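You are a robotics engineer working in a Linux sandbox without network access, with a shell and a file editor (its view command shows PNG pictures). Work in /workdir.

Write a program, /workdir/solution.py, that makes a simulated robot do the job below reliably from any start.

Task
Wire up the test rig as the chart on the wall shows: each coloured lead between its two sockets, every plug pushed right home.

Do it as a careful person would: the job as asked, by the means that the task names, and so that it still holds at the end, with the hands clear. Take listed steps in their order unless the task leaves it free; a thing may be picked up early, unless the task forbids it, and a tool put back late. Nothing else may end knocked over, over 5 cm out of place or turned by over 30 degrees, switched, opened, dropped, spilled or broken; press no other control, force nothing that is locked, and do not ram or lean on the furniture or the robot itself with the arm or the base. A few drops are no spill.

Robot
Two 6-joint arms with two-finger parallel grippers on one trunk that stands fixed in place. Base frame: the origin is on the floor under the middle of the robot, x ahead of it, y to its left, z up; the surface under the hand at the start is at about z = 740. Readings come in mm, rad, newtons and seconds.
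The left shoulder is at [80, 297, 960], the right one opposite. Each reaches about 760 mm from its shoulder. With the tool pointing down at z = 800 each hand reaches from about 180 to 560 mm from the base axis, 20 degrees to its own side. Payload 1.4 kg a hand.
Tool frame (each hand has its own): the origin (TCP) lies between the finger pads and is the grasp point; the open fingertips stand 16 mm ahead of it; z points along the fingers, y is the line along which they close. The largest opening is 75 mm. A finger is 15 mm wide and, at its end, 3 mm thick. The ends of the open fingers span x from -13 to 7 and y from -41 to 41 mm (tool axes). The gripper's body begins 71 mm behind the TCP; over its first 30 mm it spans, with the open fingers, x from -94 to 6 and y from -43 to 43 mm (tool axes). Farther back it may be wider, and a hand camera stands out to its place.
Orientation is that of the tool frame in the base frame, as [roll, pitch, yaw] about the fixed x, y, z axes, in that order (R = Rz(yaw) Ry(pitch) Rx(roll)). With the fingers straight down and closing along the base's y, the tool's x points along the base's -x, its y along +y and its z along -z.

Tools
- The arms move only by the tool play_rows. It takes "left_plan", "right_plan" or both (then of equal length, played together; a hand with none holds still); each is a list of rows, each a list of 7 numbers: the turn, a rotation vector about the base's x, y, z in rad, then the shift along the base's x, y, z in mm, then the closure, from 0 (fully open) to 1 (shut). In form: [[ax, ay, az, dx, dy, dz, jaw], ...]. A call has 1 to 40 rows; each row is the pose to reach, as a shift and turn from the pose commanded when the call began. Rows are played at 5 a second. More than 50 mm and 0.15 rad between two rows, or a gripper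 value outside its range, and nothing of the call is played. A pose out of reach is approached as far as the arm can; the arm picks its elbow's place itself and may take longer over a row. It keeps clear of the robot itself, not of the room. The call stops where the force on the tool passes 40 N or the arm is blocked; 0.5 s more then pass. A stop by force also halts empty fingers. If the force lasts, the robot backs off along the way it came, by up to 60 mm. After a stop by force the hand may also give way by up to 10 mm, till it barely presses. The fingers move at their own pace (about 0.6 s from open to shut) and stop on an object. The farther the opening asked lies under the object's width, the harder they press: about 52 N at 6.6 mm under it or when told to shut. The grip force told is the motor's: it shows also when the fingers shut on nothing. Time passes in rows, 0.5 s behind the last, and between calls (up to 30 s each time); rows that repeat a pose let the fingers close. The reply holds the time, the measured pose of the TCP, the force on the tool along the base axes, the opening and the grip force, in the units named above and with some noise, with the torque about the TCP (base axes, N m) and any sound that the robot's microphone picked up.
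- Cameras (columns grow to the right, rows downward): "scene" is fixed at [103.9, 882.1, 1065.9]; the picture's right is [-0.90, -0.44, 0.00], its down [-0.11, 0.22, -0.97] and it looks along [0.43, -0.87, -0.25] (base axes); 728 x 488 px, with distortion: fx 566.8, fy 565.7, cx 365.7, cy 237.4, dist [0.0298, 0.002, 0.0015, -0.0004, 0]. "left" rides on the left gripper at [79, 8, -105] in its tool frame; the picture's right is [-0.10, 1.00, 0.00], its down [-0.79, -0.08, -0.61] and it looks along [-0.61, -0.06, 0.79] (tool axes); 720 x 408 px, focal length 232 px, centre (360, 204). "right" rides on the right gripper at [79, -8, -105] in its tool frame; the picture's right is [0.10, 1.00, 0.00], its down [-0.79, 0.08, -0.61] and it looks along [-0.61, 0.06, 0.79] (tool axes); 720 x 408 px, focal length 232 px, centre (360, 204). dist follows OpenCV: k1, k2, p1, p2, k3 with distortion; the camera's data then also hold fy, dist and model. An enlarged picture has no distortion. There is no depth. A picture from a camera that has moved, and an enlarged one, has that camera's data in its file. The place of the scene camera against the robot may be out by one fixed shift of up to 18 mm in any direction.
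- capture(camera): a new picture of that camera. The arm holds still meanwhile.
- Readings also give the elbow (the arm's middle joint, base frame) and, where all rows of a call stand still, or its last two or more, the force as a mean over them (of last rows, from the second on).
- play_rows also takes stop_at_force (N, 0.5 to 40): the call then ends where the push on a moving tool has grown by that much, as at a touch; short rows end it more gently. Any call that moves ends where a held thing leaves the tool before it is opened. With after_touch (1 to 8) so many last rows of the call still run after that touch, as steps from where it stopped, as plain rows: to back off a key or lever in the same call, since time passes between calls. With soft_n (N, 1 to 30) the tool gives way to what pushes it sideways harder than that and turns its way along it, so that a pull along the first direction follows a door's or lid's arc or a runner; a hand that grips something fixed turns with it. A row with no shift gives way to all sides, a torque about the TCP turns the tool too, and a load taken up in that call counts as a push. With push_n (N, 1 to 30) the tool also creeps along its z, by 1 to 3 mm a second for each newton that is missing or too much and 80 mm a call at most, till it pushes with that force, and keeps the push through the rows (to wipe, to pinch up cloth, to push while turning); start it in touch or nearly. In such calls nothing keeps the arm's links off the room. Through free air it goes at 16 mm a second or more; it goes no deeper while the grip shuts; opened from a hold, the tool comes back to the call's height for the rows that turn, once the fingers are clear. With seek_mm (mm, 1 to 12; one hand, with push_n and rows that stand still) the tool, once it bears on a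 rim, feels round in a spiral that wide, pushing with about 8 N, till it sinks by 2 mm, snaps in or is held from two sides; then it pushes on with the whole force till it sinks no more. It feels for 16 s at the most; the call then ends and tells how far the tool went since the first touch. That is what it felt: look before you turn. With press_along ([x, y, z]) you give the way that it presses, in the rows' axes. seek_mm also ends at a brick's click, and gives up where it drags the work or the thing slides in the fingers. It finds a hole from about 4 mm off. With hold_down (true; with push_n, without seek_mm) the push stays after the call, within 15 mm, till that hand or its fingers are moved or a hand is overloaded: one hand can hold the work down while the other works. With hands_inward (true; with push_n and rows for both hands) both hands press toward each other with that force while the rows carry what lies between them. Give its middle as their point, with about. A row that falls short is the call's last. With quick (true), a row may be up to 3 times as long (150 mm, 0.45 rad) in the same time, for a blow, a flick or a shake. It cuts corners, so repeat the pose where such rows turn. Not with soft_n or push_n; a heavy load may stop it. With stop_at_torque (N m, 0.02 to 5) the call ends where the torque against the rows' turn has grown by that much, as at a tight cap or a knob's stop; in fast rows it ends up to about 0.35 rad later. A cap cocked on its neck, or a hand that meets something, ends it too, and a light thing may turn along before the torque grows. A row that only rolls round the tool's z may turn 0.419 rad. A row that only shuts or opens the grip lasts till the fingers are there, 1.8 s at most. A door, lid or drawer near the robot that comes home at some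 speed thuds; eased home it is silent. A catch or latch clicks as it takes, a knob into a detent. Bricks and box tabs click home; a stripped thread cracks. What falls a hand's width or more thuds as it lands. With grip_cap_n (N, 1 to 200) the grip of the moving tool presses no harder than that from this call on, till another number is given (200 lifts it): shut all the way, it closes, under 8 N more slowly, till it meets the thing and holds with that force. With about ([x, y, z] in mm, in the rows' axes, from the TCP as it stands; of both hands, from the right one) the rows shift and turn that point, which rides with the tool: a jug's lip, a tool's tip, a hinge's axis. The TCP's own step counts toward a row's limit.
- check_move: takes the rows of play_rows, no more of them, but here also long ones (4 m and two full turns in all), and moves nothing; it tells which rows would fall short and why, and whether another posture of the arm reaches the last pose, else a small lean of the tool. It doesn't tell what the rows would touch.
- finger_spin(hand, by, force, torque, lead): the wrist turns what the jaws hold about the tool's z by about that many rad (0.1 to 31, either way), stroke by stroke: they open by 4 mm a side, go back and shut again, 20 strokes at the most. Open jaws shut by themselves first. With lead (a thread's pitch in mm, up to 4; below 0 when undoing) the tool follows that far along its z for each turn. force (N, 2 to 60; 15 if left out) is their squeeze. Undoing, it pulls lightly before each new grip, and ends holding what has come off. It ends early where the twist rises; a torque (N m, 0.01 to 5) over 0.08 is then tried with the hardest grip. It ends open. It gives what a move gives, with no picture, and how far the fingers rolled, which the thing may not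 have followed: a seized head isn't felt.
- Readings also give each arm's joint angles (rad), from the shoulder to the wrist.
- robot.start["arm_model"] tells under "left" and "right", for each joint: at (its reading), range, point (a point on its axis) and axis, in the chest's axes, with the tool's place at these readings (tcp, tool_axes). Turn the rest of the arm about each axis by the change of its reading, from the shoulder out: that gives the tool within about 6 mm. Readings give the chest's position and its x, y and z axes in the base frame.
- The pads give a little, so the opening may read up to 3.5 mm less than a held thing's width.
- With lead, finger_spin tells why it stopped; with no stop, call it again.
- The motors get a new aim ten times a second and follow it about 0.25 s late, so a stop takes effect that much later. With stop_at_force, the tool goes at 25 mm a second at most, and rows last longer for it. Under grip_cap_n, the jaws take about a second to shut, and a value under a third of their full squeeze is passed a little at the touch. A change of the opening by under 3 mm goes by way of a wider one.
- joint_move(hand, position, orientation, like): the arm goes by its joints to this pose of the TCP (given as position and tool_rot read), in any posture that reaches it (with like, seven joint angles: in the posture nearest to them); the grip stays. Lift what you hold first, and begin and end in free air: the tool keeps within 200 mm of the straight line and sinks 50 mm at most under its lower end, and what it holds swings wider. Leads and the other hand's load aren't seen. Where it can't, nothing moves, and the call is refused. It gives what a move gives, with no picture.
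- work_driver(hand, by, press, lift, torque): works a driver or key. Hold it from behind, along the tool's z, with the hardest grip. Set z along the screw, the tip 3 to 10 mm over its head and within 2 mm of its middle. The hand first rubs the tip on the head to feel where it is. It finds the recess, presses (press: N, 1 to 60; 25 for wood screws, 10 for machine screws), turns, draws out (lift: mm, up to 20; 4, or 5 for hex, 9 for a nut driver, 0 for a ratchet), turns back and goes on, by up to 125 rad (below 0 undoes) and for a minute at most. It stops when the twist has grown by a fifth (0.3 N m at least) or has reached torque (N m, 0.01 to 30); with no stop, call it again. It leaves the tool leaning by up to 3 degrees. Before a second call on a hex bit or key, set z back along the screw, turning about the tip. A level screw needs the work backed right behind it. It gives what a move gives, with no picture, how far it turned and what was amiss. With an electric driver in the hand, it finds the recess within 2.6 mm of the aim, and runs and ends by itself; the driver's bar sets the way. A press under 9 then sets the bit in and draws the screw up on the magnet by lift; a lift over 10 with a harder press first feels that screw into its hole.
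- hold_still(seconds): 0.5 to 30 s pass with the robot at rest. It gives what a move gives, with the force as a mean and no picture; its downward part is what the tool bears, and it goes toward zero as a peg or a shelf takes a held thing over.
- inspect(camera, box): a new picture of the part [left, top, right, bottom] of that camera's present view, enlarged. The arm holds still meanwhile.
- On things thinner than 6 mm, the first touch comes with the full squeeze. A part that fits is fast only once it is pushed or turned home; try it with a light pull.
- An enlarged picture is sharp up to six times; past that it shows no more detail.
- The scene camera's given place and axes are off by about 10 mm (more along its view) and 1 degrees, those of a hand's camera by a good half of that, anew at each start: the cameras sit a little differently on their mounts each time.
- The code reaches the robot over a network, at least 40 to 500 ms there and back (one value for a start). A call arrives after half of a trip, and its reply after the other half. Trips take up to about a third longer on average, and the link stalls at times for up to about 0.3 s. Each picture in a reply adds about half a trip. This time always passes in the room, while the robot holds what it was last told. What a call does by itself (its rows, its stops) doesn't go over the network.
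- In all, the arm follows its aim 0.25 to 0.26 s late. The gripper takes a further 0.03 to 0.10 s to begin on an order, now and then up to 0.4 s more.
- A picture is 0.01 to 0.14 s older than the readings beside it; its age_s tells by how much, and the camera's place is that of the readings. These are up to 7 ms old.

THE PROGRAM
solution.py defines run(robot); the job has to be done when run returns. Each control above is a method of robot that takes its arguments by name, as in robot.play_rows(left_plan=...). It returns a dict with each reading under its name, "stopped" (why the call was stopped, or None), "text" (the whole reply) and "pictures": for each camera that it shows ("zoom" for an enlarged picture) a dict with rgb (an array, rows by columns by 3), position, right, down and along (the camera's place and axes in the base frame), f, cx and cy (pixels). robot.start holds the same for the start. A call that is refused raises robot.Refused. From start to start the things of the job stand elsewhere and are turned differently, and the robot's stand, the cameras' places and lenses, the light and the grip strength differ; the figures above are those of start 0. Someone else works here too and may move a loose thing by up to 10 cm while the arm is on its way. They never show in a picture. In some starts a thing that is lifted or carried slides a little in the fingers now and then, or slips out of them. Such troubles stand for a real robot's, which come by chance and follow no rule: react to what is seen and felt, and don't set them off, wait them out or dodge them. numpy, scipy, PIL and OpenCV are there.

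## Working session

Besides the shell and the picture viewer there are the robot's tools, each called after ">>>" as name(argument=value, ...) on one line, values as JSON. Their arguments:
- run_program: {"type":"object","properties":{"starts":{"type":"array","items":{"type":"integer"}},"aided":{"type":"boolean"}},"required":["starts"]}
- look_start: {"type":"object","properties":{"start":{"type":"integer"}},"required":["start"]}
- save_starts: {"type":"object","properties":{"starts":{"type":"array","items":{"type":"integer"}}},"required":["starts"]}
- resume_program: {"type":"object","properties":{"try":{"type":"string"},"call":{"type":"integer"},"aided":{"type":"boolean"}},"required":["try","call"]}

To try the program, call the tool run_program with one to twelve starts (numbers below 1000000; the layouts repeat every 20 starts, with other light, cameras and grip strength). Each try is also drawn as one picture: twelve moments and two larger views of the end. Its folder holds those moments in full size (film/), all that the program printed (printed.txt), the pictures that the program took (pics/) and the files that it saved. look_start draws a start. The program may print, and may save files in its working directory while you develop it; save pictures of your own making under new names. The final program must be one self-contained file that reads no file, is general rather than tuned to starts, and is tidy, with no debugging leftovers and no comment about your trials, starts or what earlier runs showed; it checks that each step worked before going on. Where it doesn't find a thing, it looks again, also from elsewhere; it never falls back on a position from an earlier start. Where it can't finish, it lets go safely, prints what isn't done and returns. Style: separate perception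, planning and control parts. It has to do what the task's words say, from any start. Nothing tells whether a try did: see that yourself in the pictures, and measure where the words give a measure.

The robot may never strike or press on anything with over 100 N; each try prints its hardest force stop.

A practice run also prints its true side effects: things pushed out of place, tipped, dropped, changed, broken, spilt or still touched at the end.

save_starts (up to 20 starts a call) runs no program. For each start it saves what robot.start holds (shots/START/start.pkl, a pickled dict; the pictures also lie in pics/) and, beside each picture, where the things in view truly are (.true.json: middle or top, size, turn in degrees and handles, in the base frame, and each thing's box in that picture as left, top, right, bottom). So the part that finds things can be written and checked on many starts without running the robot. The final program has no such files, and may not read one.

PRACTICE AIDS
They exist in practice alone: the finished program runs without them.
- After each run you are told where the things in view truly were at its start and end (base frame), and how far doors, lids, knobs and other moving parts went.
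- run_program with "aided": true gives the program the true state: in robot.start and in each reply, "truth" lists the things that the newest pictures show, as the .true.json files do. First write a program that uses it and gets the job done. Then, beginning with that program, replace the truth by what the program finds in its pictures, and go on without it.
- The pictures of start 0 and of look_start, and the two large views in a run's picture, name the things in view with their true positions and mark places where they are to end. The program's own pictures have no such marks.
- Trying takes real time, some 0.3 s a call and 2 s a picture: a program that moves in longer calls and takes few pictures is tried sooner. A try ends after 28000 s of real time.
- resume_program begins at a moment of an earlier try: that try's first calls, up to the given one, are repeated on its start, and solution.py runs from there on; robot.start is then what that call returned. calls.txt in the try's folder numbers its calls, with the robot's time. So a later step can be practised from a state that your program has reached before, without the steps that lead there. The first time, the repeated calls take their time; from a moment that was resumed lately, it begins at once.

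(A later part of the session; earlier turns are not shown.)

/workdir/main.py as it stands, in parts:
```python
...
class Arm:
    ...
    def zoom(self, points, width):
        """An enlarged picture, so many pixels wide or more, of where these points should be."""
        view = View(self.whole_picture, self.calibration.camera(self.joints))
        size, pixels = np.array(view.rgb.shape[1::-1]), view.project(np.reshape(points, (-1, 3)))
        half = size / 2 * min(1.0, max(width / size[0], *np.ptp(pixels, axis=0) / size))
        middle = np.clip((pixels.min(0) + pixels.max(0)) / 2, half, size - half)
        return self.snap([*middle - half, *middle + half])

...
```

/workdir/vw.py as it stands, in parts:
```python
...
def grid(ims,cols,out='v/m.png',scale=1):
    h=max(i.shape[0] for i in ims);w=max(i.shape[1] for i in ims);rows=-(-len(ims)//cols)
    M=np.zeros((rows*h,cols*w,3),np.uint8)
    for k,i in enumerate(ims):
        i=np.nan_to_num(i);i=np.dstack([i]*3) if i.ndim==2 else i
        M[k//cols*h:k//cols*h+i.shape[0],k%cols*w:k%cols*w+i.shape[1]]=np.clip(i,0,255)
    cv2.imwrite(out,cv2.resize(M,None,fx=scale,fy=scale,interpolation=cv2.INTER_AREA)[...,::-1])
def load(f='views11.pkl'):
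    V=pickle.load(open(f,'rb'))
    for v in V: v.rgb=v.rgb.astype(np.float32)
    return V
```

>>> run_program(starts=[200,201,202,203,204,205,206,207,208,209,210,211])

```text
start 200: the program ran to its end; ended at 1083 s after 531 calls; force stops 0; side effects: none; picture: runs/026_start200/film.png
truly, at the start (base frame, mm): green test lead middle [389.0, 486.0, 742.0]; green test plug middle [492.0, 441.0, 746.0], turned -125.0 degrees; green test plug middle [468.0, 406.0, 746.0], turned -125.0 degrees; red test lead middle [312.0, 343.0, 742.0]; red test plug middle [424.0, 336.0, 746.0], turned -104.0 degrees; red test plug middle [413.0, 295.0, 746.0], turned -104.0 degrees; white test lead middle [384.0, 242.0, 742.0]; white test plug middle [495.0, 261.0, 746.0], turned -91.0 degrees; white test plug middle [494.0, 219.0, 746.0], turned -91.0 degrees; black test lead middle [372.0, 113.0, 742.0]; black test plug middle [472.0, 161.0, 746.0], turned -72.0 degrees; black test plug middle [485.0, 121.0, 746.0], turned -72.0 degrees; orange test lead middle [302.0, 56.0, 742.0]; orange test plug middle [408.0, 92.0, 746.0], turned -77.0 degrees; orange test plug middle [413.0, 55.0, 746.0], turned -82.0 degrees; yellow test lead middle [330.0, -2.0, 742.0]
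truly, at the end (base frame, mm): green test lead middle [454.0, 140.0, 767.0]; green test plug middle [536.0, 42.0, 782.0], turned -90.0 degrees; green test plug middle [536.0, 238.0, 782.0], turned -90.0 degrees; red test lead middle [434.0, 381.0, 763.0]; red test plug middle [536.0, 460.0, 782.0], turned -90.0 degrees; red test plug middle [536.0, 302.0, 782.0], turned -90.0 degrees; white test lead middle [438.0, -102.0, 762.0]; white test plug middle [536.0, -146.0, 782.0], turned -91.0 degrees; white test plug middle [536.0, -52.0, 782.0], turned -90.0 degrees; black test lead middle [437.0, 380.0, 765.0]; black test plug middle [536.0, 334.0, 782.0], turned -90.0 degrees; black test plug middle [536.0, 428.0, 782.0], turned -90.0 degrees; orange test lead middle [440.0, 74.0, 760.0]; orange test plug middle [536.0, 174.0, 782.0], turned -90.0 degrees; orange test plug middle [536.0, -20.0, 782.0], turned -90.0 degrees; yellow test lead middle [441.0, 139.0, 771.0]
All leads are wired.

start 201: the program ran to its end; ended at 1074 s after 612 calls; force stops 0; side effects: none; picture: runs/026_start201/film.png
truly, at the start (base frame, mm): green test lead middle [320.0, 482.0, 742.0]; green test plug middle [421.0, 434.0, 746.0], turned -126.0 degrees; green test plug middle [397.0, 400.0, 746.0], turned -126.0 degrees; red test lead middle [381.0, 319.0, 742.0]; red test plug middle [489.0, 352.0, 746.0], turned -84.0 degrees; red test plug middle [493.0, 310.0, 746.0], turned -84.0 degrees; white test lead middle [332.0, 220.0, 742.0]; white test plug middle [439.0, 255.0, 746.0], turned -83.0 degrees; white test plug middle [444.0, 213.0, 746.0], turned -83.0 degrees; black test lead middle [342.0, 127.0, 742.0]; black test plug middle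 [450.0, 157.0, 746.0], turned -85.0 degrees; black test plug middle [453.0, 115.0, 746.0], turned -85.0 degrees; orange test lead middle [315.0, 68.0, 742.0]; orange test plug middle [427.0, 68.0, 746.0], turned -101.0 degrees; orange test plug middle [419.0, 27.0, 746.0], turned -101.0 degrees; yellow test lead middle [349.0, -16.0, 742.0]
truly, at the end (base frame, mm): green test lead middle [447.0, 142.0, 768.0]; green test plug middle [536.0, 42.0, 782.0], turned -90.0 degrees; green test plug middle [536.0, 238.0, 782.0], turned -90.0 degrees; red test lead middle [434.0, 381.0, 763.0]; red test plug middle [536.0, 460.0, 782.0], turned -90.0 degrees; red test plug middle [536.0, 302.0, 782.0], turned -90.0 degrees; white test lead middle [437.0, -99.0, 763.0]; white test plug middle [536.0, -146.0, 782.0], turned -91.0 degrees; white test plug middle [536.0, -52.0, 782.0], turned -90.0 degrees; black test lead middle [436.0, 380.0, 765.0]; black test plug middle [536.0, 334.0, 782.0], turned -90.0 degrees; black test plug middle [535.0, 428.0, 782.0], turned -90.0 degrees; orange test lead middle [438.0, 77.0, 773.0]; orange test plug middle [536.0, 174.0, 782.0], turned -90.0 degrees; orange test plug middle [536.0, -20.0, 782.0], turned -90.0 degrees; yellow test lead middle [434.0, 131.0, 762.0]
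All leads are wired.

start 202: the program ran to its end; ended at 1039 s after 575 calls; force stops 0; side effects: none; picture: runs/026_start202/film.png
truly, at the start (base frame, mm): green test lead middle [310.0, 387.0, 742.0]; green test plug middle [421.0, 398.0, 746.0], turned -95.0 degrees; green test plug middle [417.0, 357.0, 746.0], turned -95.0 degrees; red test lead middle [324.0, 272.0, 744.0]; red test plug middle [429.0, 315.0, 746.0], turned -80.0 degrees; red test plug middle [434.0, 271.0, 746.0], turned -77.0 degrees; white test lead middle [381.0, 234.0, 742.0]; white test plug middle [494.0, 225.0, 746.0], turned -102.0 degrees; white test plug middle [480.0, 186.0, 746.0], turned -108.0 degrees; black test lead middle [347.0, 117.0, 742.0]; black test plug middle [457.0, 136.0, 746.0], turned -91.0 degrees; black test plug middle [456.0, 94.0, 746.0], turned -91.0 degrees; orange test lead middle [309.0, 33.0, 742.0]; orange test plug middle [421.0, 27.0, 746.0], turned -104.0 degrees; orange test plug middle [411.0, -14.0, 746.0], turned -104.0 degrees; yellow test lead middle [303.0, -62.0, 742.0]
truly, at the end (base frame, mm): green test lead middle [455.0, 90.0, 765.0]; green test plug middle [536.0, -8.0, 782.0], turned -90.0 degrees; green test plug middle [536.0, 188.0, 782.0], turned -90.0 degrees; red test lead middle [434.0, 331.0, 763.0]; red test plug middle [536.0, 410.0, 782.0], turned -90.0 degrees; red test plug middle [536.0, 252.0, 782.0], turned -91.0 degrees; white test lead middle [437.0, -149.0, 764.0]; white test plug middle [536.0, -196.0, 782.0], turned -90.0 degrees; white test plug middle [536.0, -102.0, 782.0], turned -90.0 degrees; black test lead middle [436.0, 330.0, 765.0]; black test plug middle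 [536.0, 284.0, 782.0], turned -90.0 degrees; black test plug middle [536.0, 378.0, 782.0], turned -90.0 degrees; orange test lead middle [439.0, 26.0, 762.0]; orange test plug middle [536.0, 123.0, 782.0], turned -88.0 degrees; orange test plug middle [536.0, -70.0, 782.0], turned -90.0 degrees; yellow test lead middle [441.0, 89.0, 769.0]
All leads are wired.

start 203: the program ran to its end; ended at 1001 s after 574 calls; force stops 0; side effects: none; picture: runs/026_start203/film.png
truly, at the start (base frame, mm): green test lead middle [387.0, 285.0, 742.0]; green test plug middle [493.0, 320.0, 746.0], turned -82.0 degrees; green test plug middle [499.0, 278.0, 746.0], turned -82.0 degrees; red test lead middle [393.0, 220.0, 742.0]; red test plug middle [503.0, 238.0, 746.0], turned -92.0 degrees; red test plug middle [502.0, 196.0, 746.0], turned -92.0 degrees; white test lead middle [373.0, 106.0, 742.0]; white test plug middle [477.0, 147.0, 746.0], turned -80.0 degrees; white test plug middle [485.0, 105.0, 746.0], turned -80.0 degrees; black test lead middle [332.0, 48.0, 742.0]; black test plug middle [442.0, 69.0, 746.0], turned -90.0 degrees; black test plug middle [442.0, 27.0, 746.0], turned -90.0 degrees; orange test lead middle [330.0, -22.0, 742.0]; orange test plug middle [442.0, -31.0, 746.0], turned -105.0 degrees; orange test plug middle [430.0, -71.0, 746.0], turned -105.0 degrees; yellow test lead middle [345.0, -134.0, 742.0]
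truly, at the end (base frame, mm): green test lead middle [447.0, 42.0, 768.0]; green test plug middle [536.0, -58.0, 782.0], turned -91.0 degrees; green test plug middle [536.0, 138.0, 782.0], turned -90.0 degrees; red test lead middle [434.0, 281.0, 763.0]; red test plug middle [536.0, 360.0, 782.0], turned -90.0 degrees; red test plug middle [536.0, 202.0, 782.0], turned -91.0 degrees; white test lead middle [437.0, -198.0, 763.0]; white test plug middle [536.0, -246.0, 782.0], turned -90.0 degrees; white test plug middle [536.0, -152.0, 782.0], turned -90.0 degrees; black test lead middle [437.0, 280.0, 765.0]; black test plug middle [536.0, 234.0, 782.0], turned -90.0 degrees; black test plug middle [536.0, 328.0, 782.0], turned -90.0 degrees; orange test lead middle [440.0, -24.0, 762.0]; orange test plug middle [536.0, 74.0, 782.0], turned -89.0 degrees; orange test plug middle [536.0, -120.0, 782.0], turned -90.0 degrees; yellow test lead middle [445.0, 37.0, 767.0]
All leads are wired.

start 204: the program ran to its end; ended at 933 s after 536 calls; force stops 0; side effects: none; picture: runs/026_start204/film.png
truly, at the start (base frame, mm): green test lead middle [368.0, 356.0, 743.0]; green test plug middle [476.0, 395.0, 746.0], turned -73.0 degrees; green test plug middle [472.0, 371.0, 746.0], turned -70.0 degrees; red test lead middle [357.0, 299.0, 742.0]; red test plug middle [463.0, 292.0, 746.0], turned -106.0 degrees; red test plug middle [467.0, 271.0, 746.0], turned -96.0 degrees; white test lead middle [359.0, 203.0, 742.0]; white test plug middle [471.0, 201.0, 746.0], turned -102.0 degrees; white test plug middle [462.0, 160.0, 746.0], turned -102.0 degrees; black test lead middle [376.0, 101.0, 744.0]; black test plug middle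 [487.0, 115.0, 746.0], turned -96.0 degrees; black test plug middle [485.0, 73.0, 746.0], turned -95.0 degrees; orange test lead middle [390.0, 77.0, 744.0]; orange test plug middle [490.0, 27.0, 746.0], turned -125.0 degrees; orange test plug middle [465.0, -6.0, 746.0], turned -129.0 degrees; yellow test lead middle [350.0, -95.0, 742.0]
truly, at the end (base frame, mm): green test lead middle [455.0, 90.0, 766.0]; green test plug middle [536.0, -8.0, 782.0], turned -90.0 degrees; green test plug middle [536.0, 188.0, 782.0], turned -90.0 degrees; red test lead middle [434.0, 331.0, 763.0]; red test plug middle [536.0, 410.0, 782.0], turned -90.0 degrees; red test plug middle [536.0, 252.0, 782.0], turned -90.0 degrees; white test lead middle [437.0, -149.0, 764.0]; white test plug middle [536.0, -196.0, 782.0], turned -90.0 degrees; white test plug middle [536.0, -102.0, 782.0], turned -90.0 degrees; black test lead middle [437.0, 328.0, 764.0]; black test plug middle [536.0, 284.0, 782.0], turned -90.0 degrees; black test plug middle [536.0, 378.0, 782.0], turned -90.0 degrees; orange test lead middle [440.0, 27.0, 762.0]; orange test plug middle [536.0, 123.0, 782.0], turned -88.0 degrees; orange test plug middle [536.0, -70.0, 782.0], turned -90.0 degrees; yellow test lead middle [441.0, 90.0, 769.0]
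All leads are wired.

start 205: the program ran to its end; ended at 1109 s after 577 calls; force stops 0; side effects: none; picture: runs/026_start205/film.png
truly, at the start (base frame, mm): green test lead middle [353.0, 343.0, 742.0]; green test plug middle [457.0, 302.0, 746.0], turned -123.0 degrees; green test plug middle [435.0, 266.0, 746.0], turned -123.0 degrees; red test lead middle [389.0, 242.0, 742.0]; red test plug middle [502.0, 245.0, 746.0], turned -106.0 degrees; red test plug middle [491.0, 204.0, 746.0], turned -106.0 degrees; white test lead middle [395.0, 144.0, 742.0]; white test plug middle [506.0, 140.0, 746.0], turned -103.0 degrees; white test plug middle [497.0, 99.0, 746.0], turned -103.0 degrees; black test lead middle [383.0, 7.0, 742.0]; black test plug middle [492.0, 32.0, 746.0], turned -88.0 degrees; black test plug middle [493.0, -10.0, 746.0], turned -88.0 degrees; orange test lead middle [317.0, -77.0, 742.0]; orange test plug middle [425.0, -48.0, 746.0], turned -86.0 degrees; orange test plug middle [428.0, -90.0, 746.0], turned -86.0 degrees; yellow test lead middle [374.0, -185.0, 742.0]
truly, at the end (base frame, mm): green test lead middle [456.0, -11.0, 766.0]; green test plug middle [536.0, -108.0, 782.0], turned -91.0 degrees; green test plug middle [536.0, 88.0, 782.0], turned -90.0 degrees; red test lead middle [435.0, 225.0, 763.0]; red test plug middle [536.0, 310.0, 782.0], turned -90.0 degrees; red test plug middle [536.0, 152.0, 782.0], turned -91.0 degrees; white test lead middle [442.0, -230.0, 770.0]; white test plug middle [536.0, -202.0, 782.0], turned -90.0 degrees; white test plug middle [536.0, -296.0, 782.0], turned 88.0 degrees; black test lead middle [437.0, 223.0, 765.0]; black test plug middle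 [536.0, 184.0, 782.0], turned -90.0 degrees; black test plug middle [536.0, 278.0, 782.0], turned -90.0 degrees; orange test lead middle [440.0, -73.0, 761.0]; orange test plug middle [536.0, 24.0, 782.0], turned -89.0 degrees; orange test plug middle [536.0, -170.0, 782.0], turned -90.0 degrees; yellow test lead middle [442.0, -11.0, 767.0]
All leads are wired.

start 206: the program ran to its end; ended at 2089 s after 1106 calls; force stops 0; side effects: none; picture: runs/026_start206/film.png
truly, at the start (base frame, mm): green test lead middle [368.0, 435.0, 742.0]; green test plug middle [478.0, 458.0, 746.0], turned -89.0 degrees; green test plug middle [479.0, 416.0, 746.0], turned -89.0 degrees; red test lead middle [378.0, 348.0, 742.0]; red test plug middle [487.0, 373.0, 746.0], turned -88.0 degrees; red test plug middle [489.0, 331.0, 746.0], turned -88.0 degrees; white test lead middle [362.0, 254.0, 742.0]; white test plug middle [474.0, 254.0, 746.0], turned -101.0 degrees; white test plug middle [467.0, 213.0, 746.0], turned -101.0 degrees; black test lead middle [392.0, 163.0, 743.0]; black test plug middle [503.0, 165.0, 746.0], turned -100.0 degrees; black test plug middle [495.0, 124.0, 746.0], turned -100.0 degrees; orange test lead middle [270.0, 142.0, 742.0]; orange test plug middle [382.0, 145.0, 746.0], turned -100.0 degrees; orange test plug middle [375.0, 103.0, 746.0], turned -100.0 degrees; yellow test lead middle [364.0, 7.0, 742.0]
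truly, at the end (base frame, mm): green test lead middle [451.0, 119.0, 783.0]; green test plug middle [536.0, 42.0, 782.0], turned -90.0 degrees; green test plug middle [536.0, 238.0, 782.0], turned -90.0 degrees; red test lead middle [434.0, 381.0, 763.0]; red test plug middle [536.0, 460.0, 782.0], turned -90.0 degrees; red test plug middle [536.0, 302.0, 782.0], turned -90.0 degrees; white test lead middle [441.0, -101.0, 768.0]; white test plug middle [536.0, -146.0, 782.0], turned 51.0 degrees; white test plug middle [536.0, -52.0, 782.0], turned -90.0 degrees; black test lead middle [440.0, 381.0, 764.0]; black test plug middle [536.0, 334.0, 782.0], turned -90.0 degrees; black test plug middle [536.0, 428.0, 782.0], turned -90.0 degrees; orange test lead middle [444.0, 80.0, 766.0]; orange test plug middle [536.0, 174.0, 782.0], turned -90.0 degrees; orange test plug middle [536.0, -20.0, 782.0], turned -90.0 degrees; yellow test lead middle [446.0, 119.0, 792.0]
Setback: something holds the right hand back
Setback: something holds the right hand back
Setback: the white plug does not find MAGNET Y
All leads are wired.

start 207: the program ran to its end; ended at 1135 s after 611 calls; force stops 0; side effects: none; picture: runs/026_start207/film.png
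truly, at the start (base frame, mm): green test lead middle [344.0, 315.0, 744.0]; green test plug middle [432.0, 383.0, 746.0], turned -63.0 degrees; green test plug middle [451.0, 346.0, 746.0], turned -63.0 degrees; red test lead middle [361.0, 261.0, 742.0]; red test plug middle [470.0, 284.0, 746.0], turned -86.0 degrees; red test plug middle [472.0, 242.0, 746.0], turned -89.0 degrees; white test lead middle [370.0, 176.0, 742.0]; white test plug middle [485.0, 195.0, 746.0], turned -87.0 degrees; white test plug middle [474.0, 158.0, 746.0], turned -88.0 degrees; black test lead middle [327.0, 110.0, 742.0]; black test plug middle [426.0, 118.0, 746.0], turned -106.0 degrees; black test plug middle [443.0, 74.0, 746.0], turned -103.0 degrees; orange test lead middle [369.0, -4.0, 742.0]; orange test plug middle [479.0, 15.0, 746.0], turned -91.0 degrees; orange test plug middle [478.0, -27.0, 746.0], turned -91.0 degrees; yellow test lead middle [375.0, -86.0, 742.0]
truly, at the end (base frame, mm): green test lead middle [448.0, 93.0, 768.0]; green test plug middle [536.0, -8.0, 782.0], turned -91.0 degrees; green test plug middle [536.0, 188.0, 782.0], turned -90.0 degrees; red test lead middle [434.0, 331.0, 763.0]; red test plug middle [536.0, 410.0, 782.0], turned -90.0 degrees; red test plug middle [536.0, 252.0, 782.0], turned -91.0 degrees; white test lead middle [437.0, -150.0, 764.0]; white test plug middle [536.0, -196.0, 782.0], turned -90.0 degrees; white test plug middle [536.0, -102.0, 782.0], turned -90.0 degrees; black test lead middle [436.0, 331.0, 765.0]; black test plug middle [536.0, 284.0, 782.0], turned -90.0 degrees; black test plug middle [536.0, 378.0, 782.0], turned -90.0 degrees; orange test lead middle [439.0, 27.0, 766.0]; orange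 test plug middle [536.0, 124.0, 782.0], turned -90.0 degrees; orange test plug middle [536.0, -70.0, 782.0], turned -90.0 degrees; yellow test lead middle [434.0, 80.0, 762.0]
All leads are wired.

start 208: the program ran to its end; ended at 1070 s after 613 calls; force stops 0; side effects: none; picture: runs/026_start208/film.png
truly, at the start (base frame, mm): green test lead middle [330.0, 414.0, 742.0]; green test plug middle [438.0, 387.0, 746.0], turned -115.0 degrees; green test plug middle [421.0, 349.0, 746.0], turned -115.0 degrees; red test lead middle [377.0, 311.0, 742.0]; red test plug middle [488.0, 302.0, 746.0], turned -105.0 degrees; red test plug middle [477.0, 262.0, 746.0], turned -105.0 degrees; white test lead middle [356.0, 202.0, 742.0]; white test plug middle [468.0, 204.0, 746.0], turned -100.0 degrees; white test plug middle [460.0, 163.0, 746.0], turned -100.0 degrees; black test lead middle [315.0, 123.0, 742.0]; black test plug middle [427.0, 119.0, 746.0], turned -103.0 degrees; black test plug middle [417.0, 78.0, 746.0], turned -103.0 degrees; orange test lead middle [365.0, 5.0, 742.0]; orange test plug middle [474.0, 31.0, 746.0], turned -87.0 degrees; orange test plug middle [476.0, -11.0, 746.0], turned -87.0 degrees; yellow test lead middle [379.0, -64.0, 742.0]
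truly, at the end (base frame, mm): green test lead middle [448.0, 92.0, 768.0]; green test plug middle [536.0, -8.0, 782.0], turned -91.0 degrees; green test plug middle [536.0, 188.0, 782.0], turned -90.0 degrees; red test lead middle [434.0, 331.0, 763.0]; red test plug middle [536.0, 410.0, 782.0], turned -90.0 degrees; red test plug middle [536.0, 252.0, 782.0], turned -91.0 degrees; white test lead middle [437.0, -150.0, 763.0]; white test plug middle [536.0, -196.0, 782.0], turned -90.0 degrees; white test plug middle [536.0, -102.0, 782.0], turned -90.0 degrees; black test lead middle [436.0, 330.0, 765.0]; black test plug middle [536.0, 284.0, 782.0], turned -90.0 degrees; black test plug middle [536.0, 378.0, 782.0], turned -90.0 degrees; orange test lead middle [439.0, 27.0, 765.0]; orange test plug middle [536.0, 124.0, 782.0], turned -90.0 degrees; orange test plug middle [536.0, -70.0, 782.0], turned -90.0 degrees; yellow test lead middle [434.0, 79.0, 762.0]
All leads are wired.

start 209: the program ran to its end; ended at 1233 s after 652 calls; force stops 0; side effects: none; picture: runs/026_start209/film.png
truly, at the start (base frame, mm): green test lead middle [293.0, 388.0, 742.0]; green test plug middle [405.0, 385.0, 746.0], turned -102.0 degrees; green test plug middle [396.0, 344.0, 746.0], turned -102.0 degrees; red test lead middle [280.0, 259.0, 742.0]; red test plug middle [384.0, 301.0, 746.0], turned -78.0 degrees; red test plug middle [392.0, 260.0, 746.0], turned -78.0 degrees; white test lead middle [294.0, 173.0, 742.0]; white test plug middle [398.0, 215.0, 746.0], turned -79.0 degrees; white test plug middle [406.0, 174.0, 746.0], turned -79.0 degrees; black test lead middle [340.0, 113.0, 742.0]; black test plug middle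 [451.0, 117.0, 746.0], turned -99.0 degrees; black test plug middle [445.0, 75.0, 746.0], turned -99.0 degrees; orange test lead middle [264.0, -13.0, 742.0]; orange test plug middle [359.0, 38.0, 746.0], turned -79.0 degrees; orange test plug middle [378.0, 2.0, 746.0], turned -75.0 degrees; yellow test lead middle [252.0, -61.0, 744.0]
truly, at the end (base frame, mm): green test lead middle [396.0, 93.0, 767.0]; green test plug middle [486.0, -8.0, 782.0], turned -90.0 degrees; green test plug middle [486.0, 188.0, 782.0], turned -90.0 degrees; red test lead middle [384.0, 331.0, 763.0]; red test plug middle [486.0, 410.0, 782.0], turned -90.0 degrees; red test plug middle [486.0, 252.0, 782.0], turned -90.0 degrees; white test lead middle [387.0, -149.0, 763.0]; white test plug middle [486.0, -196.0, 782.0], turned -90.0 degrees; white test plug middle [486.0, -102.0, 782.0], turned -90.0 degrees; black test lead middle [386.0, 330.0, 765.0]; black test plug middle [486.0, 284.0, 782.0], turned -90.0 degrees; black test plug middle [486.0, 378.0, 782.0], turned -90.0 degrees; orange test lead middle [390.0, 27.0, 761.0]; orange test plug middle [486.0, 124.0, 782.0], turned -90.0 degrees; orange test plug middle [486.0, -70.0, 782.0], turned -90.0 degrees; yellow test lead middle [394.0, 88.0, 765.0]
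Setback: the yellow plug swerves off its way
All leads are wired.

start 210: the program ran to its end; ended at 2006 s after 1130 calls; force stops 0; side effects: none; picture: runs/026_start210/film.png
truly, at the start (base frame, mm): green test lead middle [381.0, 298.0, 742.0]; green test plug middle [486.0, 337.0, 746.0], turned -80.0 degrees; green test plug middle [493.0, 295.0, 746.0], turned -80.0 degrees; red test lead middle [337.0, 150.0, 743.0]; red test plug middle [428.0, 209.0, 746.0], turned -75.0 degrees; red test plug middle [450.0, 171.0, 746.0], turned -68.0 degrees; white test lead middle [327.0, 121.0, 745.0]; white test plug middle [439.0, 107.0, 746.0], turned -106.0 degrees; white test plug middle [424.0, 68.0, 746.0], turned -105.0 degrees; black test lead middle [314.0, -16.0, 742.0]; black test plug middle [418.0, 26.0, 746.0], turned -79.0 degrees; black test plug middle [426.0, -16.0, 746.0], turned -79.0 degrees; orange test lead middle [325.0, -109.0, 744.0]; orange test plug middle [426.0, -59.0, 746.0], turned -75.0 degrees; orange test plug middle [435.0, -100.0, 746.0], turned -75.0 degrees; yellow test lead middle [288.0, -168.0, 743.0]
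truly, at the end (base frame, mm): green test lead middle [456.0, -10.0, 765.0]; green test plug middle [536.0, -108.0, 782.0], turned -90.0 degrees; green test plug middle [536.0, 88.0, 782.0], turned -90.0 degrees; red test lead middle [436.0, 224.0, 761.0]; red test plug middle [536.0, 310.0, 782.0], turned -90.0 degrees; red test plug middle [536.0, 152.0, 782.0], turned -90.0 degrees; white test lead middle [445.0, -224.0, 776.0]; white test plug middle [536.0, -296.0, 782.0], turned -91.0 degrees; white test plug middle [536.0, -202.0, 782.0], turned -90.0 degrees; black test lead middle [437.0, 228.0, 765.0]; black test plug middle [536.0, 184.0, 782.0], turned -90.0 degrees; black test plug middle [536.0, 278.0, 782.0], turned -90.0 degrees; orange test lead middle [442.0, -77.0, 770.0]; orange test plug middle [536.0, 24.0, 782.0], turned -90.0 degrees; orange test plug middle [536.0, -170.0, 782.0], turned -90.0 degrees; yellow test lead middle [440.0, -6.0, 764.0]
Setback: something holds the right hand back
Setback: something holds the right hand back
Setback: something holds the right hand back
Setback: no arm can take the yellow plug
Setback: something holds the right hand back
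Setback: no arm can take the yellow plug
Setback: the left arm does not reach END STOP NC with this hold
Setback: no arm can take the yellow plug
All leads are wired.

start 211: the program ran to its end; ended at 1067 s after 563 calls; force stops 0; side effects: none; picture: runs/026_start211/film.png
truly, at the start (base frame, mm): green test lead middle [344.0, 405.0, 742.0]; green test plug middle [456.0, 393.0, 746.0], turned -107.0 degrees; green test plug middle [444.0, 353.0, 746.0], turned -107.0 degrees; red test lead middle [310.0, 243.0, 742.0]; red test plug middle [422.0, 241.0, 746.0], turned -102.0 degrees; red test plug middle [414.0, 200.0, 746.0], turned -102.0 degrees; white test lead middle [282.0, 115.0, 742.0]; white test plug middle [388.0, 151.0, 746.0], turned -82.0 degrees; white test plug middle [394.0, 109.0, 746.0], turned -82.0 degrees; black test lead middle [339.0, 55.0, 742.0]; black test plug middle [450.0, 68.0, 746.0], turned -94.0 degrees; black test plug middle [447.0, 26.0, 746.0], turned -94.0 degrees; orange test lead middle [265.0, 15.0, 742.0]; orange test plug middle [376.0, 3.0, 746.0], turned -107.0 degrees; orange test plug middle [364.0, -38.0, 746.0], turned -107.0 degrees; yellow test lead middle [316.0, -108.0, 742.0]
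truly, at the end (base frame, mm): green test lead middle [406.0, 40.0, 765.0]; green test plug middle [486.0, -58.0, 782.0], turned -91.0 degrees; green test plug middle [486.0, 138.0, 782.0], turned -90.0 degrees; red test lead middle [384.0, 281.0, 763.0]; red test plug middle [486.0, 360.0, 782.0], turned -90.0 degrees; red test plug middle [486.0, 202.0, 782.0], turned -91.0 degrees; white test lead middle [387.0, -199.0, 763.0]; white test plug middle [486.0, -246.0, 782.0], turned -90.0 degrees; white test plug middle [486.0, -152.0, 782.0], turned -90.0 degrees; black test lead middle [387.0, 277.0, 765.0]; black test plug middle [486.0, 234.0, 782.0], turned -90.0 degrees; black test plug middle [486.0, 328.0, 782.0], turned -90.0 degrees; orange test lead middle [389.0, -24.0, 762.0]; orange test plug middle [486.0, 73.0, 782.0], turned -88.0 degrees; orange test plug middle [486.0, -120.0, 782.0], turned -90.0 degrees; yellow test lead middle [392.0, 39.0, 768.0]
All leads are wired.
```

```bash
cd /workdir; ls runs/026_start200/pics | sort -n | tail -6; cat runs/026_start200/pics/$(ls runs/026_start200/pics | grep json | sort -n | tail -1) | head -c 600; echo; tail -4 runs/026_start200/calls.txt | cut -c1-200; cat vw.py | head -20
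```

```text
581_zoom.json
581_zoom.png
583_right.json
583_right.png
584_zoom.json
584_zoom.png
{"position": [397.0, -146.0, 928.0], "right": [-0.0667, 0.9972, -0.0339], "down": [0.5549, 0.0653, 0.8293], "along": [0.8292, 0.0365, -0.5577], "f": 928.0, "cx": 388.0, "cy": 424.0, "age_s": 0.022}
528 1077.4 s play_rows
529 1077.8 s capture
530 1078.3 s inspect
531 1082.8 s play_rows
import pickle,glob,cv2,numpy as np
from main import *
def views(pat='runs/011*'):
    for r in sorted(glob.glob(pat)):
        out,truth,sl,sr=pickle.load(open(r+'/views.pkl','rb'))
        for kind,side,v,n,tool,ex in out:
            v.rgb=v.rgb.astype(np.float32);v.kind,v.side,v.n,v.tool,v.ex,v.run=kind,side,n,tool,ex,r[-2:];v.truth=truth;yield v
def grid(ims,cols,out='v/m.png',scale=1):
    h=max(i.shape[0] for i in ims);w=max(i.shape[1] for i in ims);rows=-(-len(ims)//cols)
    M=np.zeros((rows*h,cols*w,3),np.uint8)
    for k,i in enumerate(ims):
        i=np.nan_to_num(i);i=np.dstack([i]*3) if i.ndim==2 else i
        M[k//cols*h:k//cols*h+i.shape[0],k%cols*w:k%cols*w+i.shape[1]]=np.clip(i,0,255)
    cv2.imwrite(out,cv2.resize(M,None,fx=scale,fy=scale,interpolation=cv2.INTER_AREA)[...,::-1])
def load(f='views11.pkl'):
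    V=pickle.load(open(f,'rb'))
    for v in V: v.rgb=v.rgb.astype(np.float32)
    return V
```

```bash
cd /workdir && cat > fin.py <<'E'
"""fin.py RUNS... -> v/m.png: for each run the last close-ups of the sockets with yellow and blue plugs"""
import sys,glob,os,json,cv2,numpy as np
from vw import grid
ims=[]
for run in sys.argv[1:]:
    F=sorted(glob.glob('runs/'+run+'/pics/*zoom.png'),key=lambda f:int(os.path.basename(f).split('_')[0]))[-14:]
    ys=[json.load(open(f[:-3]+'json'))['position'][1] for f in F]
    if ys[0]<ys[-1]: F=F[::-1]
    for k in(6,8,12):
        im=np.ascontiguousarray(cv2.imread(F[k])[::-1,::-1,::-1][40:380,60:660])
        cv2.putText(im,run[-3:],(4,30),0,1,(0,0,0),5);cv2.putText(im,run[-3:],(4,30),0,1,(255,255,0),2);ims.append(im)
grid(ims,6,'v/m.png',0.55)
E
python3 fin.py $(cd runs; ls -d 026_*)
```

```text
(no output)
```

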